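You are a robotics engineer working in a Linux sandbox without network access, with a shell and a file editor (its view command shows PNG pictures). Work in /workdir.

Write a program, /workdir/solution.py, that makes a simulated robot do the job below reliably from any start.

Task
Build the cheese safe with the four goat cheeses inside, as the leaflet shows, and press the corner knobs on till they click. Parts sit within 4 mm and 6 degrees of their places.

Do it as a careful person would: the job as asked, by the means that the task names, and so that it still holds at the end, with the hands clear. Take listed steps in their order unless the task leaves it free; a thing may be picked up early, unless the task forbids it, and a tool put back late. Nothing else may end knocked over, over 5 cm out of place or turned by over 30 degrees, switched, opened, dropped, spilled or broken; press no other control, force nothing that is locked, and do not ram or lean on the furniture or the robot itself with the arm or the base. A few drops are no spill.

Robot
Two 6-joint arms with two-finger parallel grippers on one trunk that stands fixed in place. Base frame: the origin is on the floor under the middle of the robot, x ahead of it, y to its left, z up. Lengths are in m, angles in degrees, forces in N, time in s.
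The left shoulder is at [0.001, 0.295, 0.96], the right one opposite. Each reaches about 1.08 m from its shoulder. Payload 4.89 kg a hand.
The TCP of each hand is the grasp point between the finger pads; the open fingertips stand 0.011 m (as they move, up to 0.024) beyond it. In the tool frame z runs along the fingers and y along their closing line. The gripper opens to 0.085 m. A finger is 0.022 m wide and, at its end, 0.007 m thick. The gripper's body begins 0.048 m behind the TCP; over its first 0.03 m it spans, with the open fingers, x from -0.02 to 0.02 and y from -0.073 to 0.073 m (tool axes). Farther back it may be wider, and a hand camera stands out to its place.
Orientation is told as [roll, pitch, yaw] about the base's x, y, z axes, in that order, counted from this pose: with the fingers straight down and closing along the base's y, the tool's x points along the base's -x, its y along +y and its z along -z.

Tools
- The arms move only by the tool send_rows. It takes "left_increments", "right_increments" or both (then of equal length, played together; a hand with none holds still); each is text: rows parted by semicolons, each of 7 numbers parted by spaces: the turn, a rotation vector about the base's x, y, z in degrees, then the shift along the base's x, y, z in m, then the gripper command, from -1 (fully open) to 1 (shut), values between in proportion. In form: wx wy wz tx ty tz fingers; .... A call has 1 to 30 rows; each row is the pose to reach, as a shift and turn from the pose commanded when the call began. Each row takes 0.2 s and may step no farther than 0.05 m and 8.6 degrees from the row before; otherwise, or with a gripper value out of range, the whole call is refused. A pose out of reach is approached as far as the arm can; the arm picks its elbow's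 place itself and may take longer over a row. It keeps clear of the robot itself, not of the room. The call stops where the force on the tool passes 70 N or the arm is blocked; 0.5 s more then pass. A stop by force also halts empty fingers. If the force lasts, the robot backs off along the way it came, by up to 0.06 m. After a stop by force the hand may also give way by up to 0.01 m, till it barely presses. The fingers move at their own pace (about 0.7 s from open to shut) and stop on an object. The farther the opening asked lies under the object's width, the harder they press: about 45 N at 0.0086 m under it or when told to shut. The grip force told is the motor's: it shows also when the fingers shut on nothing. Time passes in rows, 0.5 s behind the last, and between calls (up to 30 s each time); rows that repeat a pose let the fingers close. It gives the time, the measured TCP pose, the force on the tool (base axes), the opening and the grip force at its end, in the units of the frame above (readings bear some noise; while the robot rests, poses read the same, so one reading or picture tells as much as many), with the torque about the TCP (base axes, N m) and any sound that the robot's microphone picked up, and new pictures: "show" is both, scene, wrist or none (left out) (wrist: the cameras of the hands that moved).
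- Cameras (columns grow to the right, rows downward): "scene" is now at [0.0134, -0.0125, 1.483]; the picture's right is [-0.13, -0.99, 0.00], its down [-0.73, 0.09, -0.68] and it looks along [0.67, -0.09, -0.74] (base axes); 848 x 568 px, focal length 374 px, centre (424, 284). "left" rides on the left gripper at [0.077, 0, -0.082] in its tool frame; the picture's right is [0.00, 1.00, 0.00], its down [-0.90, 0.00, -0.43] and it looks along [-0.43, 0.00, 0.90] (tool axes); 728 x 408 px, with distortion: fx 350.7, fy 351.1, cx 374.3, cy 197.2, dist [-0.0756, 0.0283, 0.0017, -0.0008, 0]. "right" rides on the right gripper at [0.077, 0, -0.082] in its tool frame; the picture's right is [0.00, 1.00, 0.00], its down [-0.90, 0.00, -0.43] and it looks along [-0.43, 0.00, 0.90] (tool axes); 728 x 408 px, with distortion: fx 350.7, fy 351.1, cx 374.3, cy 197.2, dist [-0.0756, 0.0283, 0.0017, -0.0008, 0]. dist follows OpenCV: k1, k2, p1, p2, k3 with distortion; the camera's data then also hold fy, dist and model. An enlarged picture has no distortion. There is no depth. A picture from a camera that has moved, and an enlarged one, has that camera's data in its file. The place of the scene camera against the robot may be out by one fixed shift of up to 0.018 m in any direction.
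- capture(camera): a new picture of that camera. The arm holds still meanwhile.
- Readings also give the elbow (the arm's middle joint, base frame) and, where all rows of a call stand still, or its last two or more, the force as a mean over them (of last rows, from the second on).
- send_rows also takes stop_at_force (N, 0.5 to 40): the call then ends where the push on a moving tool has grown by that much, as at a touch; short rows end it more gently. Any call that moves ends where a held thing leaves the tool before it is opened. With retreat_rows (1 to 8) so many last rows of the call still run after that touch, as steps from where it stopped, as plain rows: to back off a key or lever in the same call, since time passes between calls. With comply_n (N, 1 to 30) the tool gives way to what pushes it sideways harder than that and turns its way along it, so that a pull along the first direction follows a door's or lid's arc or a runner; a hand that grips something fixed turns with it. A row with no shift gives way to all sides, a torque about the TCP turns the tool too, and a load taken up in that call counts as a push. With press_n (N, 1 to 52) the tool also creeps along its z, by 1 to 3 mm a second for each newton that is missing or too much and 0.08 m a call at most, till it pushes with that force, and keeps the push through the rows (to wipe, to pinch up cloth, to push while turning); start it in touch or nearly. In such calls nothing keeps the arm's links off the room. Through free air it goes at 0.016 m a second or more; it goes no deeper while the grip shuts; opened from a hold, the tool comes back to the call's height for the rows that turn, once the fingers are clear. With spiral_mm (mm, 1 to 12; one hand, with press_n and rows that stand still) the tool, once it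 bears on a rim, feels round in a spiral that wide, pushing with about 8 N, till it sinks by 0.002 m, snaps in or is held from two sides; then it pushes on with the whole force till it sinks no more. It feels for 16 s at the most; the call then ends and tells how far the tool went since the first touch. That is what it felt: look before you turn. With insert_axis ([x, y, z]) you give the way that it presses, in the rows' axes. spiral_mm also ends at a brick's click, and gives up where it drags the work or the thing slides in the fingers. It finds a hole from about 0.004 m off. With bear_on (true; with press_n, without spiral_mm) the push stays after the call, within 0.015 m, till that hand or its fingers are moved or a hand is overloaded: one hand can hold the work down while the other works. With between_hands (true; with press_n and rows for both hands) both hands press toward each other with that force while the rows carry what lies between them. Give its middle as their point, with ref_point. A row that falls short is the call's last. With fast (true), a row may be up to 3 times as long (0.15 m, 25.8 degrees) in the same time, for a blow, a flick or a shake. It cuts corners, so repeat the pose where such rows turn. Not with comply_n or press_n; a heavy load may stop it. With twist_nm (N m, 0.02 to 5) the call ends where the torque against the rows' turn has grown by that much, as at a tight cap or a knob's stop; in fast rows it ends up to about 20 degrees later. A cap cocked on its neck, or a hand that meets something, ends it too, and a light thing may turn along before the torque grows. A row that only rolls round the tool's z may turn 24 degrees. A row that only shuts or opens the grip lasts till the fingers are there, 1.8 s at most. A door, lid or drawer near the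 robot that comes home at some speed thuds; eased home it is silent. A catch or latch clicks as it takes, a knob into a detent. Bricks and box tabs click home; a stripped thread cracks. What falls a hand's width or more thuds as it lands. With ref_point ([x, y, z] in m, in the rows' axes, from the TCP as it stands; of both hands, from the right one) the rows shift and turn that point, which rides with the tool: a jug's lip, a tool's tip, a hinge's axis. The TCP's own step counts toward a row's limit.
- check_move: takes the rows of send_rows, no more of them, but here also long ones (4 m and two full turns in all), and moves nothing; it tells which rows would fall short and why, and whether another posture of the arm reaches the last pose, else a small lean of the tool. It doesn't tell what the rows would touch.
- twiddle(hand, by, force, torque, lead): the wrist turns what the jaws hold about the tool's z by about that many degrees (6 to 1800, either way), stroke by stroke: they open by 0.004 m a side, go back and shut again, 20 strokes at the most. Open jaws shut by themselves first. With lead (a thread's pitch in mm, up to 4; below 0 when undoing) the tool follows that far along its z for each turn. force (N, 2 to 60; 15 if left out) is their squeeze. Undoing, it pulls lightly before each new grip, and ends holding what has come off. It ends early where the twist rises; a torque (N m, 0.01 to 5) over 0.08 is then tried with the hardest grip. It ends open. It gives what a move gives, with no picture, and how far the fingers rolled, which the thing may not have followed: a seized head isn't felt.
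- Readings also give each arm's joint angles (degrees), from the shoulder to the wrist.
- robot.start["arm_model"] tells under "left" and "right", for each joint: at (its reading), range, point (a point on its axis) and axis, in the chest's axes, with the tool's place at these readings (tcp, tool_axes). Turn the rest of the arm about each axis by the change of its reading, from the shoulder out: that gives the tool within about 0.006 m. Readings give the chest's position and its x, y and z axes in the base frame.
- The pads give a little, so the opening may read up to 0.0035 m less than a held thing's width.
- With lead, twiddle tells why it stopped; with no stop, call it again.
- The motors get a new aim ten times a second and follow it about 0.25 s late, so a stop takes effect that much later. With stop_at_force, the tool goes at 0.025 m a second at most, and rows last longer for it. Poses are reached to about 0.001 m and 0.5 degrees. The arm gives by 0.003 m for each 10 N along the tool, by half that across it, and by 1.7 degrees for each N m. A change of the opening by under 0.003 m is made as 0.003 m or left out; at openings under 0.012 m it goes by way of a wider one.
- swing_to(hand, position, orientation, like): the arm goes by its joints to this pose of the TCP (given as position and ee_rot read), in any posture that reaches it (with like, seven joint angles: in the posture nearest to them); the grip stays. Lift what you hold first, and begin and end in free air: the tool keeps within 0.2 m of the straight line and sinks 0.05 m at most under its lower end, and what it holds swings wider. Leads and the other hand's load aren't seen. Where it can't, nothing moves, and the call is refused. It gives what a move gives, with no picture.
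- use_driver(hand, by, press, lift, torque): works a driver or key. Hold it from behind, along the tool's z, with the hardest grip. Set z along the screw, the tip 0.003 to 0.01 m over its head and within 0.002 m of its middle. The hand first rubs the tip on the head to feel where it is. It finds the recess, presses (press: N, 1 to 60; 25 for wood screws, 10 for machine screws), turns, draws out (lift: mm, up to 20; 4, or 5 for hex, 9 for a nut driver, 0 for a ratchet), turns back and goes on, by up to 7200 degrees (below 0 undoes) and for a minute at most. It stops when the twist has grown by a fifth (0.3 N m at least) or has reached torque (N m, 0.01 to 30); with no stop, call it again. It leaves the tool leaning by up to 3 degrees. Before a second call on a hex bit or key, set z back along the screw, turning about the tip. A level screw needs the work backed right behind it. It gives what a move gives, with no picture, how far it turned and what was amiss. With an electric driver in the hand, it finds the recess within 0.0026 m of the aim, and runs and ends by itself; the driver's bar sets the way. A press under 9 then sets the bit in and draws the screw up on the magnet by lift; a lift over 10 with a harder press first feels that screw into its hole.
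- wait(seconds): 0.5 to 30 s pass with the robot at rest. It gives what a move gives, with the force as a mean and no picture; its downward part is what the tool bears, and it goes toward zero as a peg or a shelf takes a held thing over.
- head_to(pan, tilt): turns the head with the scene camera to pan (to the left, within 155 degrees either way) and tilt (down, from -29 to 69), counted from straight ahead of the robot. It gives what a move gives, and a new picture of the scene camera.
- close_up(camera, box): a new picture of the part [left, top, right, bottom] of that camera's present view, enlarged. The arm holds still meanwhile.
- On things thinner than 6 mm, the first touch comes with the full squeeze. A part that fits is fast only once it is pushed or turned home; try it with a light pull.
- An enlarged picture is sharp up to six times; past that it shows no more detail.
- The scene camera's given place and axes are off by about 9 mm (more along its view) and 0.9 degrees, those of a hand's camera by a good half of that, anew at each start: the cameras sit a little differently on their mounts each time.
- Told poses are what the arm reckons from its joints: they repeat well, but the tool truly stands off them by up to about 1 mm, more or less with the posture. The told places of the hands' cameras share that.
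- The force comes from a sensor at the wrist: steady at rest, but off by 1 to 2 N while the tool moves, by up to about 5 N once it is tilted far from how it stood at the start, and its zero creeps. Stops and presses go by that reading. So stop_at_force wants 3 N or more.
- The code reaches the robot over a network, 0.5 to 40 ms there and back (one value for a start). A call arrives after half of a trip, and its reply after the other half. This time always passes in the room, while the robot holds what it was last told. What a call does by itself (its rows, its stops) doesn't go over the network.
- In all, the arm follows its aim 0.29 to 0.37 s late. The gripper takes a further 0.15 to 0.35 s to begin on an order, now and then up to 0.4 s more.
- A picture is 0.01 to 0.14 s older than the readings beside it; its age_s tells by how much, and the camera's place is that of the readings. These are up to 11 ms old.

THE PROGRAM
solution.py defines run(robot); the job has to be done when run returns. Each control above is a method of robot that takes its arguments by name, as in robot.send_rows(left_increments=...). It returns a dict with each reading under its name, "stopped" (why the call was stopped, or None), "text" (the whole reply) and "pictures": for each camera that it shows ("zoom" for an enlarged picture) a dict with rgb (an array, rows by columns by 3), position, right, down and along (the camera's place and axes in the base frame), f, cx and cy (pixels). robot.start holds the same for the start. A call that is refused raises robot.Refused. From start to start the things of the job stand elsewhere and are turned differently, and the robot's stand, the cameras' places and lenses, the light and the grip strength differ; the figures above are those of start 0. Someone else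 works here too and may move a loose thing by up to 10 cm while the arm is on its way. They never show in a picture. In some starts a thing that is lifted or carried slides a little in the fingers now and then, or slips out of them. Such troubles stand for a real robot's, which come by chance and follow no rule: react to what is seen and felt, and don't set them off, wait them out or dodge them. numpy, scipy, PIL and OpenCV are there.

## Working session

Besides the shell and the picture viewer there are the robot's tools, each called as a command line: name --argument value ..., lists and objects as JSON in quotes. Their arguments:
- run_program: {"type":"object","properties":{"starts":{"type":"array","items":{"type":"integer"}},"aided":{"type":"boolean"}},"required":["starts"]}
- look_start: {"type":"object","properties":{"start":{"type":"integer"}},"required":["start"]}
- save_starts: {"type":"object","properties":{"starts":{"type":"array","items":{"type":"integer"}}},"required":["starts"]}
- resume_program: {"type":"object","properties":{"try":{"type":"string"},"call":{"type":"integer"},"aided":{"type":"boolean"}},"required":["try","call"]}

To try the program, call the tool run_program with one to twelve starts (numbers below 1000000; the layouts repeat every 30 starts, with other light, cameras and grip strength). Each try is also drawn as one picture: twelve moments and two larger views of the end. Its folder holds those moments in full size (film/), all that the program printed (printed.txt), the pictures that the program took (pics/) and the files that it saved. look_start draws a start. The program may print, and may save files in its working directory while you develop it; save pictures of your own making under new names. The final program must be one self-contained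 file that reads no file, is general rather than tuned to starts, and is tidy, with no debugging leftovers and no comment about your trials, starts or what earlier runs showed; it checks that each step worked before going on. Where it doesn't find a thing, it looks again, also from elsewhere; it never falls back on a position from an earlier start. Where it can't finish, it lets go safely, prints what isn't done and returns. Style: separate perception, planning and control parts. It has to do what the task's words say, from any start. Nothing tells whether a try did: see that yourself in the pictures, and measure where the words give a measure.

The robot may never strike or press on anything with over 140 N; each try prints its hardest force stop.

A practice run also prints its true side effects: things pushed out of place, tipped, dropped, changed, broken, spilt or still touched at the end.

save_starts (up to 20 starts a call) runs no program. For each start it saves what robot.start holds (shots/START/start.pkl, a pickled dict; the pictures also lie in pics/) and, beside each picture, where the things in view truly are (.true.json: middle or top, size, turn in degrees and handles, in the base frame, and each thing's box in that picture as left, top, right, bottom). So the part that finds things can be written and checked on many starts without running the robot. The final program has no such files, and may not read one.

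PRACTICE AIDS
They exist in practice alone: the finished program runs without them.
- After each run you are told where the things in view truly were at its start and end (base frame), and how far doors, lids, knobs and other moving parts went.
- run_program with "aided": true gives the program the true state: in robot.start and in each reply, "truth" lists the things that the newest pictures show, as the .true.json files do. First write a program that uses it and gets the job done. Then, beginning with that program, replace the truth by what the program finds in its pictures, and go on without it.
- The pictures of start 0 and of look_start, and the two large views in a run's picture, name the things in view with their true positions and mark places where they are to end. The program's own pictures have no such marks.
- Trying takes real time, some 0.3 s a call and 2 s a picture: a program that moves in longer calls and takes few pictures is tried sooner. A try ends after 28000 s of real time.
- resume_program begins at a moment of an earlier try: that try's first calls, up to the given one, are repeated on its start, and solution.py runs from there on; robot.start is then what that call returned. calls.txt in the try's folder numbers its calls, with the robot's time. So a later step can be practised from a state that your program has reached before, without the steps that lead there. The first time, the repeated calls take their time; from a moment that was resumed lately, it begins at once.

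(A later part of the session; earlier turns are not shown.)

```bash
cd /workdir; cat src/42_rescue.py src/50_arm.py
```

```text
def gaps_to(shape, pose, tools, opening):
    """How near the hand comes to a body in each of the tool's poses."""
    return Obstacles([(shape, pose)]).gaps(apply_each(tools, hand(opening).skin), 0.02).min(axis=-1)


@functools.lru_cache(maxsize=None)
def catches(kind):
    """The grips for a fallen part, their skews, their approaches, and how unsafe each is."""
    catch, options = kind.catch, []
    for place, lean, depth, skew in itertools.product(catch.places, catch.leans, catch.depths, catch.skews):
        grip = backed_off(place @ leaning(0, lean), fingertip(kind.hold.width) - depth)
        lever = np.linalg.norm(place[:3, 3] - kind.shape.centre)
        awkward = 0 if kind.stand else 2 * max(abs(lean) - 60, 0)
        options.append((grip, skew, approach(kind, grip, skew),
                        6000 * (catch.depths[0] - depth) + abs(skew) + 300 * lever + awkward))
    columns = [np.array(column) for column in zip(*options)]
    fitting = gaps_to(kind.body, np.eye(4), columns[2], catch.opening).min(axis=1) > 0
    return [column[fitting] for column in columns]


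TAKING_WAY = 0.07  # the straight way on which the other hand comes and goes


def wide_opening(kind):
    return kind.hold.width + 0.035


@functools.lru_cache(maxsize=None)
def side_grips(kind):
    """The grips, level or from a little above, with which the other hand leaves the top of a part free."""
    tools = np.array([backed_off(place @ leaning(0, lean), fingertip(kind.hold.width) - kind.catch.depths[0])
                      for place in kind.catch.places for lean in kind.catch.leans])
    usual, leans = grips(kind)
    room = [gaps_to(hand(kind.hold.opening), grip, tools, kind.hold.width) for grip in usual[:, leans == 0][:, 0]]
    camera_below = tools[:, 2, 0] < 0
    return tools[camera_below & (np.abs(lean_of(tools) - 75) < 16) & (np.median(room, axis=0) > 0.012)]


@functools.lru_cache(maxsize=None)
def attitudes():
    """The tool spun and leant in all ways, up to nearly level."""
    leans = [0 * X, *(lean * axis for lean in (20, 40, 60, 80) for axis in circle(1, 0, sides=12))]
    return np.array([turn(lean) @ leaning(spin, 0) for lean in leans for spin in range(0, 360, 20)])


NEIGHBOURS = np.array(list(itertools.product((-1, 0, 1), repeat=3)))


def flood(start, tolls):
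    """For each cell of a grid, the length of the shortest way from the start, with the tolls on it."""
    lengths = np.full(tolls.shape, 1e9)
    lengths[start] = 0
    strides = np.linalg.norm(NEIGHBOURS, axis=1).reshape(3, 3, 3)
    for _ in range(max(tolls.shape)):
        lengths = np.minimum(lengths, ndimage.grey_erosion(lengths, structure=-strides) + tolls)
    return lengths


def downhill(lengths, cell):
    """The indices of the cells on the way from this one back to the start of the flood."""
    cells = [cell]
    while lengths[tuple(cells[-1])] > 0:
        around = (cells[-1] + NEIGHBOURS).clip(0, np.subtract(lengths.shape, 1))
        around = around[lengths[tuple(around.T)] < lengths[tuple(cells[-1])]]
        cells.append(around[np.argmin(lengths[tuple(around.T)] + np.linalg.norm(around - cells[-1], axis=1))])
    return tuple(np.transpose(cells))


class Rescue(Planner):
    """Plans how a fallen part gets upright again.

    A squat part is put down on the board the right way up. A tall one is given to the other hand, which holds it
    upright to be taken anew. A panel that lies flat is first dragged out over the edge of the board.
    """

    DRAG_OPENING = 0.06

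    def __init__(self, kinematics, helper_kinematics, world):
        super().__init__(kinematics, world)
        self.helper = Planner(helper_kinematics, world)

    def catch(self, part, pose):
        """The best job that takes a part as it lies at the pose and lets it be set upright, or None."""
        kind, world = part.kind, self.world
        tools, skews, ways, unsafety = catches(kind)
        looks, entries, closings = np.moveaxis(pose @ ways, 1, 0)
        costs = unsafety + 0.5 * lean_of(closings) + self.strain([closings, looks, raised(closings, 0.08)], 61)
        costs += self.distrust(closings)
        ground, bodies = Obstacles([world.ground]), Obstacles([world.leaflet, *world.bodies(part)])
        skin = hand(kind.catch.opening).skin
        for stage, points in ((closings, skin), (closings, hand(kind.hold.width).skin), (entries, skin)):
            self.add_crowding(costs, stage, points, ground, 0.002, least=0.0003)
        for stage, wanted in ((closings, 0.008), (entries, 0.008), (looks, 0.014)):
            self.add_crowding(costs, stage, skin, bodies, wanted, least=0.001)
        note("catches", kind.name, int(np.sum(costs < self.IMPOSSIBLE)), costs.min())
        for index in np.argsort(costs)[:min(np.sum(costs < self.IMPOSSIBLE), 30)]:
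            job = Job(part, tools[index], skew=skews[index])
            if (self.meeting(job) if kind.stand else self.rest(job)) is not None:
                note("catch", job, costs[index], closings[index])
                return job
        return None

    def removal(self, part):
        """A job that takes a knob like a ball, to put it down in the open as it lies; or None."""
        ball = shift(part.middle) @ inverse(KNOB.catch.places[0])
        job = self.catch(part, ball) if part.kind is KNOB else None
        return job and replace(job, grip=inverse(part.pose) @ ball @ job.grip, seat=inverse(ball) @ part.pose)

    def rest(self, job):
        """The pose in which the part in hand is best put down, or None."""
        part, kind, world = job.part, job.kind, self.world
        if not part.views:
            return part.pose
        if kind.stand:
            poses = np.array([stand.pose @ turn(angle * Z) for stand in world.stands for angle in
                              range(0, 360, kind.lookalike) if stand.kind is kind and not any(
                                  world.stands_in(other, stand) for other in world.loose if other is not part)])
            costs = np.zeros(len(poses))
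        else:
            poses, costs = self.clear_places(job)
        if not len(poses):
            return None
        tools = poses @ job.grip
        costs += self.strain([tools, backed_off(tools, stand_off(kind)), raised(tools, 0.03)], 61)
        costs += 0.2 * lean_of(tools) + 0.05 * np.abs(self.kinematics.solve(tools)[1])
        costs[np.argsort(costs)[400:]] = self.IMPOSSIBLE
        bodies = Obstacles([world.leaflet, *world.bodies(part)])
        for stage in (tools, backed_off(tools, stand_off(kind))):
            self.add_crowding(costs, stage, hand(job.opening).skin, bodies, 0.02, least=0.005)
        return poses[costs.argmin()] if costs.min() < self.IMPOSSIBLE else None

    def clear_places(self, job):
        """Poses on bare spots of the board from which the part in hand comes to stand if let go, and their costs."""
        kind, board = job.kind, self.world.board
        spots = replace(board, pitch=0.03).grid().reshape(-1, 3)
        inside = -box(board.xs, board.ys, (-1, 1)).gap(apply(inverse(board.pose), spots))
        room = np.minimum(Obstacles(self.world.bodies(job.part)).gaps(spots + 0.005 * Z, 0.2), inside) - kind.half_width
        costs = 100 * np.linalg.norm(spots - job.part.middle, axis=1) - 1500 * np.minimum(room, 0.06)
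        best = [index for index in np.argsort(costs)[:16] if room[index] > 0.005]
        options, lying = [], frame(job.seat[:3, :3], (0, 0, 0))
        for tilt in (0, 10, -10, 20, -20, 30, -30):
            pose = turn(tilt * (lying @ job.grip)[:3, 1]) @ lying
            part_low = apply(pose, kind.body.corners)[:, 2].min()
            hand_low = apply(pose @ job.grip, hand(kind.hold.width).corners)[:, 2].min()
            fall = max(part_low - hand_low, 0)
            options += [(shift(spots[index] + (fall - part_low) * Z) @ turn(spin * Z) @ pose,
                         costs[index] + 3 * abs(tilt) + 4000 * fall)
                        for index in best for spin in range(0, 360, 20) if fall < 0.008]
        return np.array([pose for pose, _ in options]), np.array([cost for _, cost in options])

    def meeting_place(self):
        """A point high over that end of the board which is on the other arm's side."""
        board = self.world.board
        return apply(board.pose, (board.xs[0] + 0.14, np.mean(board.ys), 0.29))

    def meeting(self, job):
        """The part's pose and the other hand's grip for handing over the part in hand, or None."""
        kind, takes = job.kind, side_grips(job.kind)
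        room = [*(gaps_to(hand(kind.hold.width), job.grip, backed_off(takes, length), wide_opening(kind))
                  for length in (0, 0.03, 0.06)),
                gaps_to(hand(job.opening), backed_off(job.grip, 0.03), takes, kind.hold.width)]
        room = np.min(room, axis=0)
        takes, room = takes[room > 0.006], room[room > 0.006]
        if not len(takes):
            return None
        poses = attitudes() @ inverse(job.grip)
        poses[:, :3, 3] = self.meeting_place() - poses[:, :3, :3] @ kind.shape.centre
        givers, takers = poses @ job.grip, poses[:, None] @ takes
        costs = self.ease(self, givers)[:, None] + self.ease(self.helper, takers) + 3000 * (0.02 - room)
        costs += 0.3 * np.abs(lean_of(takers) - 70) + (0.3 * lean_of(givers) + 0.1 * tilt_of(poses))[:, None]
        obstacles = self.obstacles(job.part)
        for flat in np.argsort(costs, axis=None)[:min(np.sum(costs < self.IMPOSSIBLE), 60)]:
            i, j = np.unravel_index(flat, costs.shape)
            arm = self.obstacles(job.part, self.kinematics.bodies(givers[i], kind.hold.width)[1:])
            coming = np.array([takers[i, j], backed_off(takers[i, j], TAKING_WAY)])
            if (self.helper.clearance(coming, hand(wide_opening(kind)).skin, arm).min() > 0.015
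                    and self.clearance(givers[i:i + 1], job.skin(), obstacles).min() > 0.015):
                note("meeting", costs[i, j], room[j], lean_of(givers[i]), lean_of(takers[i, j]), takes[j][:3, 3])
                return poses[i], takes[j]
        return None

    @staticmethod
    def ease(planner, tools):
        """How bad each pose is for an arm that is to move about there."""
        spins = planner.kinematics.solve(tools)[1]
        return planner.strain([tools, backed_off(tools, TAKING_WAY)], 101) + 0.1 * np.abs(spins)

    def showing(self, job, here, first_arm):
        """The other hand's route to where it holds its part about upright at the meeting place, or None."""
        upright = [shift(self.meeting_place() - job.kind.shape.centre) @ turn(yaw * Z) @ job.grip
                   for yaw in range(0, 360, 15)]
        tools = np.array([tool @ turn(roll * Z) for tool in upright for roll in (0, 14, -14)])
        costs = self.ease(self.helper, tools) + 5 * tilt_of(tools @ inverse(job.grip))
        costs += [angle_between(tool[:3, 2], here[:3, 2]) for tool in tools]
        self.helper.add_crowding(costs, tools, job.skin(), self.obstacles(job.part), 0.025, least=0.01)
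        best = tools[np.argsort(costs)[:min(np.sum(costs < self.IMPOSSIBLE), 10)]]
        return next(filter(None, (self.helper.carry_route(job, here, tool, first_arm) for tool in best)), None)

    def drag(self, part):
        """The tool's poses that drag a flat panel to where it can be caught, and its pose there; or None."""
        kind, board = part.kind, self.world.board
        if not kind.gauze or abs(part.pose[2, 1]) < 0.99 or not 0 < part.middle[2] - board.pose[2, 3] < 0.012:
            return None
        bodies = Obstacles([self.world.leaflet, *self.world.bodies(part)])
        middle = apply(inverse(board.pose), part.middle)
        xs, ys = (np.arange(round(100 * (low - at)), round(100 * (high - at))) / 100
                  for (low, high), at in zip((board.xs, board.ys), middle))
        angles = np.arange(-90, 91, 7.5)
        moves = np.tile([about(part.middle, angle * Z) for angle in angles], (len(xs), len(ys), 1, 1, 1))
        moves[..., :3, 3] += xs[:, None, None, None] * board.pose[:3, 0] + ys[:, None, None] * board.pose[:3, 1]
        rim = kind.body.skin[(kind.body.skin[:, 1] > 0.003) & (kind.gauze.gap(kind.body.skin * (X + Z)) > 0.005)]
        gaps = bodies.gaps(apply_each(moves @ part.pose, rim), 0.01).min(axis=-1)
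        corners = apply_each(inverse(board.pose) @ moves @ part.pose, kind.body.corners)
        overhangs = box(board.xs, board.ys, (-1, 1)).gap(corners).max(axis=-1)
        start = tuple(np.abs(values).argmin() for values in (xs, ys, angles))
        tolls = 1e5 * (0.01 - gaps) ** 2 + self.IMPOSSIBLE * (gaps < min(gaps[start] - 0.002, 0.001))
        lengths = flood(start, tolls + 1000 * np.maximum(overhangs - 0.03, 0))
        askew = (angles + yaw_of(inverse(board.pose) @ part.pose) + 45) % 90 - 45
        goals = np.argwhere((np.abs(overhangs - 0.027) < 0.005) & (np.abs(askew) <= 3.75) & (lengths < self.IMPOSSIBLE))
        on_top = backed_off(shift(part.middle + 0.002 * Z) @ attitudes()[:18], fingertip(self.DRAG_OPENING))
        for goal in sorted(map(tuple, goals), key=lambda goal: lengths[goal])[:60:2]:
            tools = moves[downhill(lengths, goal)][::-1, None] @ on_top
            room = self.clearance(tools, hand(self.DRAG_OPENING).skin, bodies).min(axis=0)
            if room.max() > 0.005 and self.catch(part, moves[goal] @ part.pose):
                best = np.argmax(room - 1e-5 * np.abs(self.kinematics.solve(tools[0])[1]))
                return tools[:, best], moves[goal] @ part.pose
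        return None




# ======================================================================================
# Control
# ======================================================================================

class Mishap(Exception):
    """A step went wrong; the text says how."""


def steps(start, goal, length=0.049):
    """The poses of a straight move, no farther apart than a row may be."""
    rotation, vector = difference(start, goal)
    count = int(np.ceil(max(np.linalg.norm(vector) / length, np.linalg.norm(rotation) / 8.5, 0.5)))
    return [displaced(start, rotation * share, vector * share) for share in np.arange(1, count + 1) / count]


def nearest_on(line, pose):
    """The pose on a line of poses that is nearest to this one."""
    options = []
    for start, end in zip(line, line[1:]):
        rotation, vector = difference(start, end)
        share = np.clip((pose - start)[:3, 3] @ vector / max(vector @ vector, 1e-12), 0, 1)
        options.append(displaced(start, share * rotation, share * vector))
    return min(options, key=lambda option: distance(option, pose))


class Arm:
    """One arm with its gripper and its camera."""

    CALL_ROWS = 30

    def __init__(self, robot, side):
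        self.robot = robot
        self.side = side
        self.readings = robot.start
        self.aim = self.pose  # the commanded pose, which rows count from
        self.opening = FULL_OPENING
        self.mount = np.eye(4)
        self.strength = 45.0  # the full grip's force
        self.sounds = collections.Counter()

    def reading(self, name):
        return self.readings[f"{self.side}_{name}"]

    @property
    def pose(self):
        rotation = Rotation.from_euler("xyz", self.reading("ee_rot"), degrees=True)
        return frame(rotation.as_matrix(), self.reading("position")) @ DOWN

    @property
    def width(self):
        return self.reading("gripper_width")

    def holds(self, job, force=1.0):
        """Whether the fingers press on the job's part; they may lie askew on one that has fallen."""
        slack = 0.008 if job.slot is None else 0.003
        return -0.003 < self.width - job.kind.hold.width < slack and self.reading("gripper_force") > force

    def play(self, *poses, **options):
        """Moves through the poses, and tells whether that went without a stop."""
        rows = [row for a, b in zip([self.aim, *poses], poses) for row in steps(a, b)]
        fingers_command = 1 - 2 * self.opening / FULL_OPENING
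        start = self.aim
        for first in range(0, len(rows), self.CALL_ROWS):
            batch = rows[first:first + self.CALL_ROWS]
            text = ";".join(" ".join(f"{value:.5f}" for value in np.r_[(*difference(start, row), fingers_command)])
                            for row in batch)
            self.readings = self.robot.send_rows(**{f"{self.side}_increments": text}, **options)
            for heard in re.findall(r"heard:(.*)", self.readings["text"]):
                self.sounds.update(re.findall(r"\w+", heard.replace("click", "snap")))
            if self.readings["stopped"]:
                self._reckon_aim(nearest_on([start, *batch], self.pose))
                return False
            start = batch[-1]
        self._reckon_aim(start)
        return True

    def _reckon_aim(self, expected):
        """The joints stick a little, so small misses are taken over only in part."""
        rotation, vector = difference(expected, self.pose)
        share = 0.25 if np.linalg.norm(vector) < 0.003 and np.linalg.norm(rotation) < 1.5 else 1
        self.aim = displaced(expected, share * rotation, share * vector)

    def move(self, *poses):
        """Moves through the poses, in what should be free air."""
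        for way in (poses, poses[-1:]):
            if not self.play(*way):
                raise Mishap(f"the arm was {self.readings['stopped']}")
            if distance(self.pose, poses[-1]) < 0.003:
                return
        raise Mishap("the arm fell short of its aim")

    def push_down(self, goal, force):
        """Goes over the goal and down to it and beyond, until something bears that force."""
        self.play(at_height(goal, self.aim), raised(goal, -0.005 - 0.0008 * force), stop_at_force=force)
        return self.pose[2, 3] - goal[2, 3]

    def sink(self):
        """Goes straight down until something bears the hand or what it holds."""
        self.push_down(raised(self.aim, -0.4), 3)

    def set_opening(self, opening):
        self.opening = opening
        self.play(self.aim)

    def open_and_leave(self, opening, goal):
        self.opening = opening
        self.move(self.aim, *steps(self.aim, goal, 0.025))

    def grip(self, job):
        """Closes the fingers on a part, gently if it is soft, and tells whether they hold it."""
        hold = job.kind.hold
        if hold.squeeze is None:
            self.set_opening(0.0)
            self.strength = max(self.reading("gripper_force"), 15.0)
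        else:
            self.set_opening(hold.width - max(0.0022, 0.0006 + 0.0095 * hold.squeeze / self.strength))
            for _ in range(4):
                before = self.width
                if self.play(self.aim) and abs(self.width - before) < 0.0005:
                    break
        return self.holds(job, force=2.5)

    def look(self):
        picture = self.robot.capture(camera=self.side)["pictures"][self.side]
        return View({**picture, "position": apply(self.pose, CAMERA_PLACE)}, self.mount,
                    [(fingers(round(self.width, 3)), self.pose)])
```

```bash
cd /workdir; cat src/60_build.py
```

```text
class Scout:
    """Takes the right hand's camera over the board, and keeps the world up to date by what it shows."""

    HEIGHT = 0.3
    # Places along the board, with the camera's heading and lean, from which it is overlooked.
    STATIONS = ((0.03, 30, 10), (0.4, 45, 20), (0.28, 60, 10), (0.12, 135, 0), (-0.15, 165, 0), (-0.31, 105, 0),
                (-0.3, 45, 10))
    MORE_STATIONS = ((-0.1, 20, 10), (0.2, 10, 10), (0, 90, 0), (-0.4, 90, 0))
    SEARCH_ORDER = (ROOF, RACK, CHEESE, FRONT, PANEL, POST, KNOB)

    def __init__(self, robot):
        self.robot = robot
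        self.arm = Arm(robot, "right")
        self.world = self.planner = None

    def find_work(self):
        """The board, roughly, from the head's camera."""
        for direction in (None, (0, 45), (-30, 45), (30, 45)):
            reply = (self.robot.capture(camera="scene") if direction is None
                     else self.robot.head_to(pan=direction[0], tilt=direction[1]))
            view = View(reply["pictures"]["scene"])
            floor = find_floor(view)
            if floor is not None:
                return find_board([view], floor)
        raise Mishap("the safe's floor wasn't found")

    def travel(self, goal, opening, obstacles=None):
        skin = hand(max(opening, self.arm.opening)).skin
        route = self.planner.route(self.arm.aim, goal, skin, obstacles or self.planner.obstacles())
        if route is None:
            raise Mishap("there is no free way for the hand")
        self.arm.opening = opening
        self.arm.move(*route.rows)

    def look_at(self, target, heading, lean, height=HEIGHT):
        """A view of the target, from above whatever is missing and may stand there."""
        planner, obstacles = self.planner, self.planner.obstacles(extra=self.world.unknown())
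        for height in (height, self.HEIGHT):
            goal = planner.viewpoint(target, yaw_of(self.world.board.pose) + heading, lean, obstacles, height)
            if goal is not None:
                above = planner.clearance(self.arm.aim[None], hand(FULL_OPENING).skin, obstacles)[0] > 0
                self.travel(goal, FULL_OPENING, obstacles if above else None)
                return self.arm.look()
        raise Mishap("the board can't be overlooked")

    def overlook(self, along, heading, lean):
        return self.look_at(apply(self.world.board.pose, along * X), heading, lean)

    def calibrate(self, views):
        """Measures the safe's floor, and by it the true place of the hand's camera."""
        for view in views:
            floor = find_floor(view)
            if floor is not None:
                fit = calibrate(FLOOR.shape, floor, views)
                self.arm.mount = views[0].mount
                note("mount", self.arm.mount, fit)
                if fit.convincing:
                    return levelled(fit.pose)
        raise Mishap("the safe's floor couldn't be measured from near by")

    def survey(self):
        """Finds the board, the safe's floor and all the parts, and learns their colours."""
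        self.world = world = World(self.find_work())
        self.planner = Rescue(Kinematics(self.robot.start, "right"), Kinematics(self.robot.start, "left"), world)
        views = [self.overlook(*station) for station in self.STATIONS]
        world.set_board(find_board(views, self.calibrate(views)))
        for station in (*self.MORE_STATIONS, None):
            for kind in self.SEARCH_ORDER:
                if kind in (ROOF, POST):
                    world.align(views)
                world.search(kind, views)
            if world.read_label(views) and not world.unknown() or station is None:
                break
            views.append(self.overlook(*station))
        world.palette = Palette(views, world.scenery())
        note("surveyed", world)

    def look_for(self, kind):
        """Looks for the missing parts of a kind: first where one was last seen, then all over the board."""
        world, origin = self.world, self.world.last_seen
        along = apply(inverse(world.board.pose), origin[:3, 3])[0]
        stations = sorted(self.STATIONS + self.MORE_STATIONS, key=lambda station: abs(station[0] - along))
        stations = [(along, heading, 10) for heading in (160, 90, 20)] + stations
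        views = []
        for first in range(0, len(stations), 3):
            views += [self.overlook(*station) for station in stations[first:first + 3]]
            world.align(views[first:])
            for part in world.suspects(kind, views):
                world.loose.append(part)
                if not self.inspect(part, origin):
                    world.loose.remove(part)
                elif not world.missing(kind):
                    return

    def inspect(self, part, origin):
        """Measures a part that may lie any way up from two sides; tells whether it is there."""
        height = 0.1 + 1.2 * part.kind.shape.radius
        views = [self.look_at(part.middle, heading, 15, height) for heading in (10, 110)]
        return self.world.measure_fallen(part, views, origin)

    def review(self, kind):
        """Looks from above at where the safe stands, and at which parts of this kind are in it."""
        for heading in (60, 120, 15):
            along = apply(inverse(self.world.board.pose), self.world.floor[:3, 3])[0]
            views = [self.overlook(along, heading, 0)]
            fit = self.world.measure_safe(views)
            if fit.convincing:
                self.world.take_stock(kind, fit.pose, views)
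                return
        raise Mishap("the safe isn't to be found")


class Builder(Scout):
    """Carries out the leaflet's steps, and checks each."""

    PARKED = shift((0.35, 0.55, 1.2)) @ DOWN
    # For each new look at a part that hasn't gone in: where around its place it is tried.
    PROBES = (((0, 0),), ((0, 0), (1.5, 0), (-1.5, 0), (0, 1.5), (0, -1.5)),
              ((0, 0), (1.7, 1.7), (-1.7, -1.7), (1.7, -1.7), (-1.7, 1.7), (3, 0), (-3, 0), (0, 3), (0, -3)),
              ((0, 0),))
    PATIENCE = 3  # how often the same mishap may recur with one kind of part

    def __init__(self, robot):
        super().__init__(robot)
        self.helper = Arm(robot, "left")
        self.job = None     # the job whose part is in the right hand
        self.offer = None   # the job whose part is in the left hand
        self.dropped = False  # whether a part has fallen since the cheeses were last seen in their places

    def build(self):
        self.helper.move(self.PARKED)
        self.survey()
        for kind in LEAFLET_STEPS:
            self.fill(kind)
        self.review(KNOB)
        self.fill(KNOB)
        self.secure_knobs()

    def unfinished(self):
        """The parts that aren't in their places, in words."""
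        counts = [(kind, len(self.world.free_slots(kind) if self.world else kind.slots)) for kind in LEAFLET_STEPS]
        return ", ".join(f"{count} x {kind.name}" for kind, count in counts if count)

    def fill(self, kind):
        """Puts in all the parts of one kind."""
        mishaps = collections.Counter()
        while self.world.free_slots(kind):
            note("checkpoint", self)
            try:
                self.place(self.pick(kind))
            except Mishap as mishap:
                mishaps[str(mishap)] += 1
                if mishaps[str(mishap)] > self.PATIENCE:
                    raise
                print(f"Trying again: {mishap}.")
                note("mishap", str(mishap))
                with contextlib.suppress(Mishap):
                    self.let_go()
                    self.review(kind)
            else:
                if self.dropped and kind in (POST, PANEL, FRONT):
                    self.tidy_cheeses()

    def tidy_cheeses(self):
        """Puts back those cheeses that a falling part has knocked off their places."""
        self.dropped = False
        try:
            self.review(CHEESE)
            self.fill(CHEESE)
        except Mishap as mishap:
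            print(f"Going on although {mishap}.")
            self.let_go()

    def give_up(self):
        """Frees both hands, and takes them away from the work."""
        with contextlib.suppress(Mishap):
            self.let_go()
        with contextlib.suppress(Mishap):
            if self.world:
                self.overlook(*self.STATIONS[0])
            if self.offer:
                self.helper.sink()
                self.dismiss_helper(self.offer)

    # ---- Taking a part ----

    def pick(self, kind):
        """Takes a loose part of this kind so that it can be put in, and returns that job."""
        for _ in range(12):
            job = self.next_job(kind)
            if job and self.sight(job) and self.grasp(job):
                if self.offer:
                    self.dismiss_helper(self.offer)
                if job.slot is not None:
                    return job
                if kind.stand:
                    self.hand_over(job)
                else:
                    self.set_down(job)
        raise Mishap(f"no {kind.name} could be taken")

    def next_job(self, kind):
        """What to take next: the part in the other hand, else a fallen one, else one that stands; or None as yet."""
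        world, planner = self.world, self.planner
        if self.offer:
            self.present(self.offer)
            return planner.choose([self.offer.part], self.arm.aim)
        if world.missing(kind):
            self.look_for(kind)
        fallen = [part for part in world.loose_parts(kind) if part.views]
        for part in fallen:
            job = planner.choose([part], self.arm.aim) or planner.catch(part, part.pose) or planner.removal(part)
            if job or self.drag(part):
                return job
        job = planner.choose([part for part in world.loose_parts(kind) if not part.views], self.arm.aim)
        if job is None:
            reason = "can't be reached" if world.loose_parts(kind) else "isn't to be found"
            for part in fallen:
                world.lose(part)
            raise Mishap(f"a {kind.name} {reason}")
        return job

    def sight(self, job):
        """Goes before the part and measures it from there; tells whether all is as the job was planned for."""
        look, _, expected = job.approach()
        self.travel(look, job.opening)
        view = self.arm.look()
        found = self.world.measure_loose(job.part, view)
        closing = job.approach()[2]
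        as_planned = distance(expected, closing) < 0.006 and turn_between(expected, closing) < 8
        return not self.world.notice_moves([view], job.part) and found and as_planned

    def grasp(self, job):
        """Goes down round the part and closes the fingers; tells whether they hold it."""
        arm, (look, entry, closing) = self.arm, job.approach()
        arm.play(backed_off(look, -0.02), entry, closing, stop_at_force=4)
        if distance(arm.pose, closing) < 0.003 and arm.grip(job):
            rotation, vector = difference(np.eye(4), inverse(closing) @ arm.pose)
            job.grip = job.grip @ displaced(np.eye(4), rotation * Y, vector * (X + Z))
            self.job = job
            return True
        note("missed", job, closing)
        self.planner.misses.append(closing)
        arm.opening = job.opening
        arm.move(arm.aim, shift((entry - closing)[:3, 3]) @ arm.aim, look)
        if job.part.views:
            self.world.lose(job.part)
        else:
            self.world.measure_loose(job.part, arm.look())
        return False

    def release(self, job, goal=None):
        """Opens the fingers and draws the hand back along them."""
        self.job = None
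        self.arm.open_and_leave(job.opening, backed_off(self.arm.aim, stand_off(job.kind)) if goal is None else goal)

    def let_go(self):
        """Frees the right hand; a part that it still holds is set down."""
        arm, job = self.arm, self.job
        if job and arm.holds(job):
            with contextlib.suppress(Mishap):
                self.set_down(job)
        if self.job is None:
            return
        self.job, self.dropped = None, True
        self.world.lose(job.part, under=arm.pose @ inverse(job.grip))
        if arm.holds(job):
            arm.sink()
            self.release(job)

    # ---- Setting a fallen part upright ----

    def set_down(self, job):
        """Puts the part in hand down where it can be taken anew."""
        arm, part, pose = self.arm, job.part, self.planner.rest(job)
        if pose is None:
            raise Mishap(f"there is no place for the {job.kind.name}")
        lift = self.planner.lift(part, pose)
        self.carry(job, raised(pose @ job.grip, lift))
        if job.kind.stand:
            self.check_grip(job, arm.look())
            self.lower(job, pose @ job.grip, lift - HOVER, self.PROBES[1])
        else:
            arm.push_down(pose @ job.grip, 3)
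        if tilt_of(pose) > 45:
            self.world.lose(part, under=pose)
        elif part.views:
            part.pose, part.views = at_height(levelled(pose), self.world.board.pose), ()
        self.release(job)

    def drag(self, part):
        """Drags a flat panel out over the edge of the board, if there is a way; tells whether it tried."""
        arm, plan = self.arm, self.planner.drag(part)
        if plan is None:
            return False
        tools, goal = plan
        self.travel(raised(tools[0], 0.04), self.planner.DRAG_OPENING)
        arm.move(raised(tools[0], HOVER))
        arm.push_down(tools[0], 4)
        arm.play(*(at_height(tool, arm.aim) for tool in tools[1:]), press_n=5)
        arm.move(raised(arm.aim, 0.04))
        part.pose, part.views = goal, ()
        if not self.inspect(part, goal):
            self.world.lose(part)
        return True

    def hand_over(self, job):
        """Gives the part in the right hand to the left one."""
        arm, helper, part, meeting = self.arm, self.helper, job.part, self.planner.meeting(job)
        if meeting is None:
            raise Mishap(f"the {job.kind.name} can't be handed over")
        pose, offer = meeting[0], Job(part, meeting[1])
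        self.carry(job, pose @ job.grip)
        self.check_grip(job, arm.look())
        part.pose = arm.pose @ inverse(job.grip)
        self.move_helper(backed_off(part.pose @ offer.grip, TAKING_WAY), wide_opening(job.kind))
        if not (helper.play(part.pose @ offer.grip, stop_at_force=4) and helper.grip(offer)):
            self.dismiss_helper(offer)
            raise Mishap(f"the other hand didn't get hold of the {job.kind.name}")
        self.offer = offer
        self.world.helper = self.planner.helper.kinematics.bodies(helper.pose, job.kind.hold.width)
        self.release(job)

    def present(self, offer):
        """Has the left hand hold its part upright for the right one, and measures the part there."""
        helper, world, part = self.helper, self.world, offer.part
        world.lose(part)
        world.loose.append(part)
        self.overlook(*self.STATIONS[0])
        route = self.planner.showing(offer, helper.aim, self.arm_bodies())
        if route is None:
            raise Mishap(f"the {part.kind.name} can't be held upright")
        helper.play(*route.rows)
        part.pose, part.views = helper.pose @ inverse(offer.grip), ()
        if not helper.holds(offer):
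            world.lose(part, under=part.pose)
            self.dismiss_helper(offer)
            raise Mishap(f"the {part.kind.name} has slipped out of the fingers")
        world.helper = self.planner.helper.kinematics.bodies(helper.pose, part.kind.hold.width)
        if self.inspect(part, part.pose):
            offer.grip = inverse(part.pose) @ helper.pose
        part.pose = helper.pose @ inverse(offer.grip)

    def arm_bodies(self):
        return self.planner.kinematics.bodies(self.arm.pose, round(self.arm.width, 3))

    def move_helper(self, goal, opening):
        self.world.helper = []
        obstacles = self.planner.obstacles(extra=self.arm_bodies())
        route = self.planner.helper.route(self.helper.aim, goal, hand(opening).skin, obstacles)
        if route is None:
            raise Mishap("there is no free way for the other hand")
        self.helper.opening = opening
        self.helper.move(*route.rows)

    def dismiss_helper(self, offer):
        """Opens the left hand and parks it."""
        self.offer = None
        self.helper.open_and_leave(wide_opening(offer.kind), backed_off(self.helper.aim, TAKING_WAY))
        self.move_helper(self.PARKED, self.helper.opening)

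    # ---- Putting a part in ----

    def place(self, job):
        """Carries the part in hand to its slot, puts it in, and checks that it sits there."""
        arm, world, kind = self.arm, self.world, job.kind
        self.carry(job, job.hover(world.floor))
        arm.sounds["snap"], finish = 0, self.click_on if kind is KNOB else self.press_home
        for probes in self.PROBES:
            seated = self.line_up(job)
            if self.lower(job, seated, kind.travel, probes if kind.travel else probes[:1]) and finish(job, seated):
                break
            arm.move(*steps(arm.aim, raised(seated, entry_height(kind)), 0.01), job.hover(world.floor))
        else:
            raise Mishap(f"the {kind.name} doesn't go in")
        world.lose(job.part)
        world.built.append((kind, job.slot))
        self.release(job)
        views = [arm.look()]
        fit = world.measure_safe(views)
        world.take_stock(kind, fit.pose if fit.convincing else world.floor, views)
        if (kind, job.slot) not in world.built:
            raise Mishap(f"the {kind.name} didn't stay in its place")

    def carry(self, job, goal):
        """Lifts the part clear of what it stands in, and takes it to the goal."""
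        arm = self.arm
        for _ in range(3):
            lifted = raised(arm.aim, self.planner.lift(job.part, arm.aim @ inverse(job.grip)))
            route = self.planner.carry_route(job, lifted, goal)
            if route is None:
                raise Mishap(f"there is no free way for the {job.kind.name}")
            if arm.play(*steps(arm.aim, lifted, 0.008), lifted, *route.rows, goal):
                return
            self.check_grip(job, arm.look())
        raise Mishap(f"the arm was {arm.readings['stopped']}")

    def check_grip(self, job, view):
        """Makes sure that the part is still in the hand, and measures how it sits there."""
        if not self.arm.holds(job):
            raise Mishap(f"the {job.kind.name} has slipped out of the fingers")
        tool = self.arm.pose
        fit = measure_held(job.kind, job.grip, tool, [view], self.world.bodies(job.part))
        note("held", job, fit, tool, self.world)
        if fit.convincing:
            job.grip = inverse(fit.pose) @ tool

    def line_up(self, job):
        """Holds the part over its place by what the camera shows of both. Returns the tool's pose at the seat."""
        arm, world = self.arm, self.world
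        for _ in range(4):
            view = arm.look()
            self.check_grip(job, view)
            safe = world.measure_safe([view], job.part, [(job.kind.body, arm.pose @ inverse(job.grip))])
            note("safe", safe, job, arm.pose)
            if safe.quality < 0.5:
                raise Mishap("the safe isn't where it was")
            hover = job.hover(safe.pose)
            rotation, vector = difference(arm.pose, hover)
            if np.linalg.norm(vector) < 0.005 and np.linalg.norm(rotation) < 2:
                break
            self.carry(job, hover)
        return safe.pose @ job.seat @ job.grip

    def lower(self, job, seated, travel, probes):
        """Lowers the part at each probe (mm aside) in turn; tells whether it got past the rim of its place."""
        arm, kind = self.arm, job.kind
        if np.linalg.norm((arm.aim - seated)[:2, 3]) > 0.01:
            arm.move(at_height(seated, arm.aim))
        for probe in probes:
            gap = arm.push_down(shift(self.world.floor[:3, :2] @ probe / 1000) @ seated, kind.force)
            note("gap", kind.name, probe, gap)
            if not arm.holds(job):
                raise Mishap(f"the {kind.name} has slipped out of the fingers")
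            if gap < max(travel - 0.004, 0.0025):
                return True
            arm.move(raised(arm.aim, 0.006))
        return False

    def press_home(self, job, seated):
        """Presses the part on where it stands proud, and tells whether it is at its seat."""
        arm, kind = self.arm, job.kind
        gap = arm.pose[2, 3] - seated[2, 3]
        if kind.travel and gap > 0.0015:
            gap = arm.push_down(at_height(arm.aim, seated), kind.press)
            note("pressed", kind.name, gap)
        return gap < 0.0025

    def click_on(self, job, seated):
        """Makes a knob click. Where the fingers slid on it first, their shut tips press it on."""
        arm = self.arm
        if arm.sounds["snap"]:
            return True
        if arm.pose[2, 3] - seated[2, 3] > 0.0035:
            return False
        top = apply(self.world.floor @ job.seat, KNOB.height * Z)
        on_top = backed_off(frame(arm.aim[:3, :3], top), fingertip(0.0))
        self.world.lose(job.part, under=on_top)
        self.release(job, raised(on_top, HOVER))
        arm.set_opening(0.0)
        self.press_knob(on_top)
        return True

    def press_knob(self, on_top):
        gap = self.arm.push_down(on_top, KNOB.press)
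        note("pressed from above", gap, self.arm.sounds)
        if not self.arm.sounds["snap"] and gap > 0.002:
            self.arm.move(backed_off(self.arm.aim, 0.03))
            raise Mishap("a knob doesn't click")

    def secure_knobs(self):
        """Presses those knobs again that may not be home: all of them if one was heard to come loose."""
        for slot in range(len(KNOB.slots)) if self.arm.sounds["pop"] else self.world.proud:
            on_top = self.planner.knob_press(slot)
            if on_top is None:
                raise Mishap("a knob can't be pressed")
            self.travel(raised(on_top, 2 * HOVER), 0.0)
            self.arm.sounds["snap"] = 0
            self.press_knob(on_top)
            self.arm.move(raised(on_top, 4 * HOVER))


def run(robot):
    builder = Builder(robot)
    try:
        builder.build()
    except Mishap as mishap:
        print(f"Stopped because {mishap}.")
        builder.give_up()
    else:
        if not builder.unfinished():
            print("The cheese safe is built.")
    if builder.unfinished():
        print(f"Not in place: {builder.unfinished()}.")
```

```bash
cd /workdir; sed -n 40,120p src/40_plan.py; cat src/36_stray.py
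```

```text
def grips(kind):
    """The tool's poses in the part's frame, by spin and lean, and the leans."""
    hold = kind.hold
    leans = np.arange(hold.leans[0], hold.leans[1] + 1, 5)
    drops = hold.depth * np.cos(np.radians(leans)) + FINGER_HALF_WIDTH * np.abs(np.sin(np.radians(leans)))
    heights = np.maximum(hold.height, hold.lowest + drops)
    return np.array([[backed_off(raised(leaning(spin, lean), height), fingertip(hold.width) - hold.depth)
                      for lean, height in zip(leans, heights)]
                     for spin in np.arange(0, 360, hold.step)]), leans


class Kinematics:
    """The arm's joints for poses of the tool, in the posture that it starts in."""

    LINK_RADIUS = 0.05
    LINK = Shape([block(LINK_RADIUS, LINK_RADIUS, -LINK_RADIUS, LINK_RADIUS)])

    def __init__(self, start, side):
        model = start["arm_model"][side]
        points = np.array(model["point"]) + start["chest position"]
        sideways = np.array(model["axis"][1])
        tcp = np.array(model["tcp"]) + start["chest position"]
        forward = np.array(model["tool_axes"][2])
        self.shoulder = np.array([*points[0, :2], points[1, 2]])
        self.offset = (points[5] - self.shoulder) @ sideways
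        self.span = sum(np.linalg.norm(np.cross(points[b] - points[a], sideways)) for a, b in ((1, 3), (3, 4)))
        self.tool = (tcp - points[5]) @ forward
        self.wrist = np.linalg.norm(tcp - self.tool * forward - points[5])
        self.roll_limit = model["range"][6][1] - 5

    def solve(self, tools):
        """For each pose: the reach to spare, the tool's spin with its turns counted, and points in the arm."""
        axes = tools[..., :3, :3]
        centre = tools[..., :3, 3] - self.tool * axes[..., 2]
        x, y, _ = np.moveaxis(centre - self.shoulder, -1, 0)
        heading = np.arctan2(y, x) - np.arcsin(np.clip(self.offset / np.hypot(x, y), -1, 1))
        sideways = np.stack([-np.sin(heading), np.cos(heading), 0 * heading], axis=-1)
        ahead = unit(np.cross(axes[..., 2], sideways))
        bend = centre - self.wrist * ahead
        forearm = bend - self.offset * sideways
        roll = np.degrees(np.arctan2((axes[..., 1] * ahead).sum(-1), -(axes[..., 0] * ahead).sum(-1)))
        spare = self.span - np.linalg.norm(forearm - self.shoulder, axis=-1)
        joints = [centre + 0.07 * axes[..., 2], centre, bend, forearm, (2 * forearm + self.shoulder) / 3]
        links = [a + share * (b - a) for a, b in zip(joints, joints[1:]) for share in (0, 0.33, 0.67)]
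        wrist_free = (np.abs(roll) < self.roll_limit) & (np.abs((axes[..., 2] * sideways).sum(-1)) < 0.92)
        return np.where(wrist_free, spare, -1), np.degrees(heading) - roll, np.stack(links, axis=-2)

    def bodies(self, tool, opening):
        """The hand and the arm, for the other arm to keep clear of."""
        return [(hand(opening), tool), *((self.LINK, shift(link)) for link in self.solve(tool)[2][1:])]

    def coordinates(self, tool):
        """Position, lean (a level rotation vector) and spin; straight lines in these suit the wrist."""
        upward = -tool[:3, 2]
        lean = unit(np.cross(Z, upward)) * angle_between(Z, upward)
        spin = yaw_of(turn(-lean) @ tool @ DOWN)
        spin += 360 * np.round((self.solve(tool)[1] - spin) / 360)
        return np.array([*tool[:3, 3], *lean[:2], spin])

    @staticmethod
    def poses(coordinates):
        poses = np.tile(np.eye(4), (len(coordinates), 1, 1))
        poses[:, :3, :3] = (Rotation.from_rotvec(coordinates[:, 3:] * (1, 1, 0), degrees=True)
                            * Rotation.from_rotvec(coordinates[:, 3:] * Z, degrees=True)).as_matrix()
        poses[:, :3, 3] = coordinates[:, :3]
        return poses @ DOWN


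class Obstacles:
    """Bodies to keep clear of, with their faces in the base frame."""

    def __init__(self, bodies):
        self.solids = []
        for shape, pose in bodies:
            for solid in shape.solids:
                normals = solid.planes[:, :3] @ pose[:3, :3].T
                corners = apply(pose, solid.corners)
                self.solids.append((normals, solid.planes[:, 3] - normals @ pose[:3, 3],
                                    corners.min(axis=0), corners.max(axis=0)))

    def gaps(self, points, far):

class Palette:
    """The tones in which each sort of thing shows, learnt from views of known scenery.

    Scenery is a list of (sort, shape, pose); what lies outside it is of the sort None.
    """

    LOW, PITCH, BINS = (2.4, -0.7, -1.3), (0.1, 0.04, 0.04), (34, 55, 50)

    def __init__(self, views, scenery):
        counts = collections.defaultdict(lambda: np.zeros(self.BINS, np.float32))
        for view in views:
            cells = self.cells(view)
            for sort, mask in self.masks(view, scenery)[0].items():
                inside = cv2.erode(mask, np.ones((3, 3))) * view.uncovered > 0
                np.add.at(counts[sort].reshape(-1), cells[inside], 1)
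        self.chances = {sort: ndimage.gaussian_filter(count, (2, 1, 1)).ravel() / max(count.sum(), 1)
                        for sort, count in counts.items()}

    def cells(self, view):
        indices = np.moveaxis((view.tones - self.LOW) / self.PITCH, -1, 0).astype(int)
        return np.ravel_multi_index(indices, self.BINS, mode="clip")

    @staticmethod
    def masks(view, scenery):
        """Where the view shows each sort of thing, and how far ahead."""
        things, depths = view.render([body for _, *body in scenery])
        sorts = [sort for sort, *_ in scenery] + [None]
        return {sort: np.array([other == sort for other in sorts], np.uint8)[things] for sort in set(sorts)}, depths

    def evidence(self, kind, view, scenery):
        """For each pixel, from -1 to 1, how much better a part of this kind explains it than the scenery does."""
        cells, (masks, depths) = self.cells(view), self.masks(view, scenery)
        expected = np.max([self.chances[sort][cells] * cv2.dilate(mask, np.ones((5, 5)))
                           for sort, mask in masks.items() if sort in self.chances], axis=0)
        odds = (self.chances[kind][cells] + 1e-5) / (expected + 1e-5)
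        return np.tanh(np.log(odds) / 2) * view.uncovered, depths * view.uncovered.clip(1e-6)


class Volume:
    """For each cell of the room over an area, how much the views speak for a stray part of a kind there."""

    def __init__(self, kind, views, scenery, palette, area, heights):
        self.kind, self.pitch = kind, area.pitch
        self.origin = area.pose @ shift((area.xs[0], area.ys[0], heights[0]))
        layers = np.arange(*heights, area.pitch)
        total = np.zeros((len(layers), *area.grid().shape[:2]), np.float32)
        count = np.ones_like(total)
        for view in views:
            maps = np.float32(np.dstack(palette.evidence(kind, view, scenery)).clip(max=9))
            for index, height in enumerate(layers):
                grid = area.grid(height)
                evidence, depth = np.moveaxis(view.sample(maps, grid), -1, 0)
                shown = (grid - view.pose[:3, 3]) @ view.pose[:3, 2] < depth * (depth > 0.01)
                total[index] += shown * np.where(evidence < 0, 1.5 * evidence, evidence)
                count[index] += shown
        self.cells = (total / count).T

    def scores(self, cells, rotations, middles):
        """The mean of the cells that the part fills in each pose, given in the volume's own frame."""
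        points = rotations.as_matrix() @ (self.kind.shape.core - self.kind.shape.centre).T + middles[..., None]
        indices = np.moveaxis(points / self.pitch + 0.5, 1, 0).astype(int)
        inside = ((indices >= 0) & (indices < np.reshape(cells.shape, (3, 1, 1)))).all(axis=0)
        return np.where(inside, cells.ravel()[np.ravel_multi_index(indices, cells.shape, mode="clip")], -1).mean(axis=1)

    def guesses(self, count):
        """Up to count rough poses in which the part fills the best cells, each at another place, the best first."""
        shape, generator = self.kind.shape, np.random.default_rng(0)
        sharp = ndimage.gaussian_filter(self.cells, 0.6)
        blurred = ndimage.gaussian_filter(ndimage.maximum_filter(sharp, 3), 1)
        seeds = np.argwhere(sharp > max(0.12, 0.4 * sharp.max())) * self.pitch
        if not len(seeds):
            return []
        rotations = Rotation.random(60000, generator)
        middles = (generator.choice(seeds, len(rotations))
                   - rotations.apply(generator.choice(shape.core, len(rotations)) - shape.centre))
        best = np.argsort(-self.scores(blurred, rotations, middles))[:400]
        rotations, middles = rotations[best], middles[best]
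        for cells, stride in ((blurred, 0.008), (blurred, 0.004), (sharp, 0.003), (sharp, 0.0015)):
            scores = self.scores(cells, rotations, middles)
            for _ in range(50):
                nudges = generator.normal(0, stride, (2, *middles.shape)) * (generator.random((2, *middles.shape)) < 0.5)
                turned, moved = rotations * Rotation.from_rotvec(nudges[0] / shape.radius), middles + nudges[1]
                new = self.scores(cells, turned, moved)
                better = new > scores
                rotations[better], middles[better], scores[better] = turned[better], moved[better], new[better]
        chosen = []
        for index in np.argsort(-scores):
            if scores[index] > 0.08 and all(np.linalg.norm(middles[index] - middles[other]) > 0.02 for other in chosen):
                chosen.append(index)
        note("guesses", self.kind.name, scores[chosen[:count]])
        return [self.origin @ frame(rotations[index].as_matrix(), middles[index]) @ shift(-shape.centre)
                for index in chosen[:count]]


def settled(kind, pose):
    """A round part's pose with its y level, and quite upright if it is nearly so."""
    if kind.symmetry:
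        return pose
    tilt = tilt_of(pose) * (tilt_of(pose) * kind.shape.radius > 0.17)
    heading = np.degrees(np.arctan2(pose[1, 2], pose[0, 2])) * (tilt > 0)
    return shift(kind.shape.middle(pose)) @ turn(heading * Z) @ turn(tilt * Y) @ shift(-kind.shape.centre)


def measure_freely(kind, guess, views, others, doubt):
    """The fit of a part that may lie any way up, about that far from the guess."""
    swing = np.degrees(doubt / kind.shape.radius)
    reaches = [reach for reach in (0.008, 0.005, 0.003, 0.0015, 0.001) if reach <= 2 * doubt]
    return fit_shape(kind.shape, guess, views, (doubt, doubt, doubt, swing, swing, swing if kind.symmetry else 0),
                     others, axes=guess @ shift(kind.shape.centre), reaches=reaches)


def landed(kind, pose, supports):
    """The pose raised or lowered a little, so that the part rests on one of the bodies."""
    poses = [raised(pose, height) for height in np.arange(-0.024, 0.04, 0.002)]
    return next((pose for pose in poses if not overlaps(kind, pose, supports, 0.001)), pose)


def measure_stray(kind, guess, views, others, ground, origin):
    """Fits a fallen part in each way that it may be turned.

    Of equal fits, that wins which is more upright, or has its foot nearer the origin that it fell from.
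    """

    def merit(fit):
        habit = -0.2 * distance(fit.pose, origin) if kind.stand else 0.03 * fit.pose[2, 2]
        sunk = overlaps(kind, fit.pose, [ground, *others], 0.004)
        return fit.quality + habit - 0.2 * sunk + 0.1 * (kind is FRONT and label_evidence(fit.pose, views, others))

    upright = shift(kind.shape.middle(guess)) @ turn(yaw_of(guess) * Z) @ shift(-kind.shape.centre)
    starts = [guess, landed(kind, upright, [ground, *others])]
    best = max((measure_freely(kind, start, views, others, 0.004) for start in starts), key=merit)
    for _ in range(2):
        starts = [*(about(kind.shape.centre, flip) for flip in kind.flips), *map(shift, kind.echoes)]
        best = max([best, *(measure_freely(kind, best.pose @ start, views, others, 0.003) for start in starts)],
                   key=merit)
    return best
```

```bash
cd /workdir; cat dev/drops.py dev/tough.py dev/replay.py dev/show.sh dev/mk.sh; ls dev
```

```text
# ---- practice only: open the fingers in the middle of some carries ----
_carry=Builder.carry
def _dropping(self,job,goal):
    key=(job.kind.name[:4],sum(k is job.kind for k,_ in self.world.built))
    if _S.plan is None: _S.plan=_PLAN(np.random.default_rng(int(abs(self.world.floor[0,3]*1e6))%1000+_SEED)); _log('drop plan',_S.plan,show=True)
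    if key not in _S.plan or job.slot is None: return _carry(self,job,goal)
    d=_S.plan.pop(key); arm=self.arm
    lifted=raised(arm.aim,self.planner.lift(job.part,arm.aim@inverse(job.grip))); route=self.planner.carry_route(job,lifted,goal)
    rows=[arm.aim,*steps(arm.aim,lifted,0.008),lifted,*route.rows]
    cum=np.cumsum([distance(a,b) for a,b in zip(rows,rows[1:])]); d=0.08+(d-.1)/.15*(min(.25,cum[-1])-.08); k=min(int(np.searchsorted(cum,d)),len(cum)-2); rows=rows[1:k+3]
    while len(rows)>30: arm.play(*rows[:10]); rows=rows[10:]; k-=10
    g=lambda i:1-2*(arm.opening if i<k-1 else job.kind.hold.width+.012)/FULL_OPENING
    arm.readings=self.robot.send_rows(right_increments=';'.join(' '.join('%.5f'%v for v in np.r_[(*difference(arm.aim,r),g(i))]) for i,r in enumerate(rows)))
    arm.aim=arm.pose; arm.play(arm.aim)
    _log('DROPPED',key,'at %.2f'%d,apply(inverse(self.world.floor),(arm.pose@inverse(job.grip))[:3,3]),show=True)
    self.check_grip(job,arm.look()); _carry(self,job,goal)
Builder.carry=_dropping; _S.plan=None; _SEED=0
def _PLAN(r): return {(k,int(r.integers(n))):round(r.uniform(.1,.25),2) for k,n in(('rack',1),('chee',4),('post',4),('gauz',3),('fron',1),('roof',1),('knob',4))}
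class _Done(BaseException): pass
_UNTIL=99
_pick=Builder.pick
def _pick2(self,kind):
    if len(self.world.built)>=_UNTIL: raise _Done
    return _pick(self,kind)
Builder.pick=_pick2

# ---- practice only: go on after a failed rescue ----
_fill=Builder.fill; _look=Builder.look_for; _S.vain=set(); Builder.PATIENCE=2
def _look2(self,kind):
    if kind in _S.vain: return
    _look(self,kind)
    if self.world.missing(kind): _S.vain.add(kind); _log('NOT FOUND',kind.name,[(t['centre'],t['tilt']) for t in _S.truth if t['name']==_NAMES[kind.name]],show=True)
def _fill2(self,kind):
    if kind is CHEESE and self.world.free_slots(RACK): return
    try: _fill(self,kind)
    except Mishap as m:
        _log('FAILED',kind.name,m,show=True); self.give_up()
        if kind is POST: raise
    except Exception: _log(_tb.format_exc(),show=True); self.give_up()
Builder.fill=_fill2; Builder.look_for=_look2
def _PLAN(r):
    p={}
    for k,n,m in _COUNTS:
        for i in r.permutation(n)[:int(m)+(r.random()<m%1)]: p[k,int(i)]=round(r.uniform(.1,.25),2)
    return p
_COUNTS=(('rack',1,.75),('chee',4,1),('post',4,1),('gauz',3,2),('fron',1,1),('roof',1,1),('knob',4,3))
exec(open('/workdir/dev/data.py').read())
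_h=open('/workdir/dev/harness.py').read(); exec(_h[:_h.index('class _Recorder')]); _S.verbose=True
class _B: pass
def restore(run,call):
    R,c=records(run); b=_B(); b.arm=_B(); _restore(b,{**c[call],'palette':c[-1]})
    def views(*ns):
        vs=[recview(R,n,b.arm.mount) for n in ns]; _S.truth=sum([v.truth or [] for v in vs],[]); return vs
    return b,views,R
#!/bin/bash
# show.sh run from to : compact log
sed -E 's/stopped in row ([0-9]+) \(right hand\): the force on the tool changed.{0,40}/FS\1/; s/stopped in row ([0-9]+) \(right hand\): /STOP\1 /; s/; the commanded pose is now the//; s/np.float64//g; s/send_rows //; s/\{.stop_at_force.: ([0-9]+)\}/f\1/; s/ M \[[^]]*\]//' /workdir/runs/$1/log.txt | grep -v -E "facings|capture$" | awk -v a=$2 -v b=$3 '{if (match($0,/^   #[0-9]+/)) n=substr($0,5,RLENGTH-4)+0; if (n>=a && n<=b) print}' | cut -c1-${4:-190}
#!/bin/bash
# mk.sh RUN CALL 'extra python' : dev build that resumes, with forced drops
cd /workdir; cat dev/drops.py > /tmp/patch.py; echo "$3" >> /tmp/patch.py; python dev/build.py dev --resume $1 $2 --patch /tmp/patch.py; date
a1.py
a2.py
a3.py
a4.py
a5.py
a6.py
a7.py
aligned.pkl
b1.py
b2.py
b3.py
b4.py
b5.py
b6.py
base.py
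build.py
c1.py
c10.py
c11.py
c12.py
c13.py
c2.py
c3.py
c4.py
c5.py
c6.py
c7.py
c8.py
c9.py
data.py
drops.py
e1.py
e2.py
e3.py
e4.py
e5.py
ed.py
events.py
f1.py
f2.py
f3.py
harness.py
kin.py
lib.py
lib0.py
mk.sh
mock.py
mont.py
mount0.pkl
mounts.pkl
p1.py
p2.py
patch_survey.py
replay.py
rig.py
s1.py
show.sh
src_012
src_013
src_018
src_020
summ.py
summ.txt
t1.py
t10.py
t11.py
t12.py
t13.py
t14.py
t15.py
t2.py
t3.py
t4.py
t5.py
t6.py
t7.py
t8.py
t9.py
tools.py
tough.py
x_hand.py
x_pinch.py
x_scoop.py
```

```bash
cd /workdir; grep -n "MISSED\|mishap\|Trying\|Stopped\|built\|Not in\|pressed" runs/020_start349/printed.txt | cut -c1-220 | tail -50; ls runs/020_start349
```

```text
5:Trying again: the rack has slipped out of the fingers.
6:Trying again: the cheese has slipped out of the fingers.
8:Trying again: the cheese has slipped out of the fingers.
10:Trying again: the post has slipped out of the fingers.
12:Trying again: the gauze panel has slipped out of the fingers.
14:Trying again: the gauze panel has slipped out of the fingers.
16:Trying again: the front panel has slipped out of the fingers.
18:Trying again: the roof has slipped out of the fingers.
19: MISSED knob [ 0.6933 -0.2293  0.7704]
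21:Trying again: the knob has slipped out of the fingers.
22: MISSED knob [ 0.6484 -0.241   0.7718]
24:Trying again: the knob has slipped out of the fingers.
27:The cheese safe is built.
calls.txt
film
film.png
log.txt
pics
printed.txt
rec.pkl
solution.py
```

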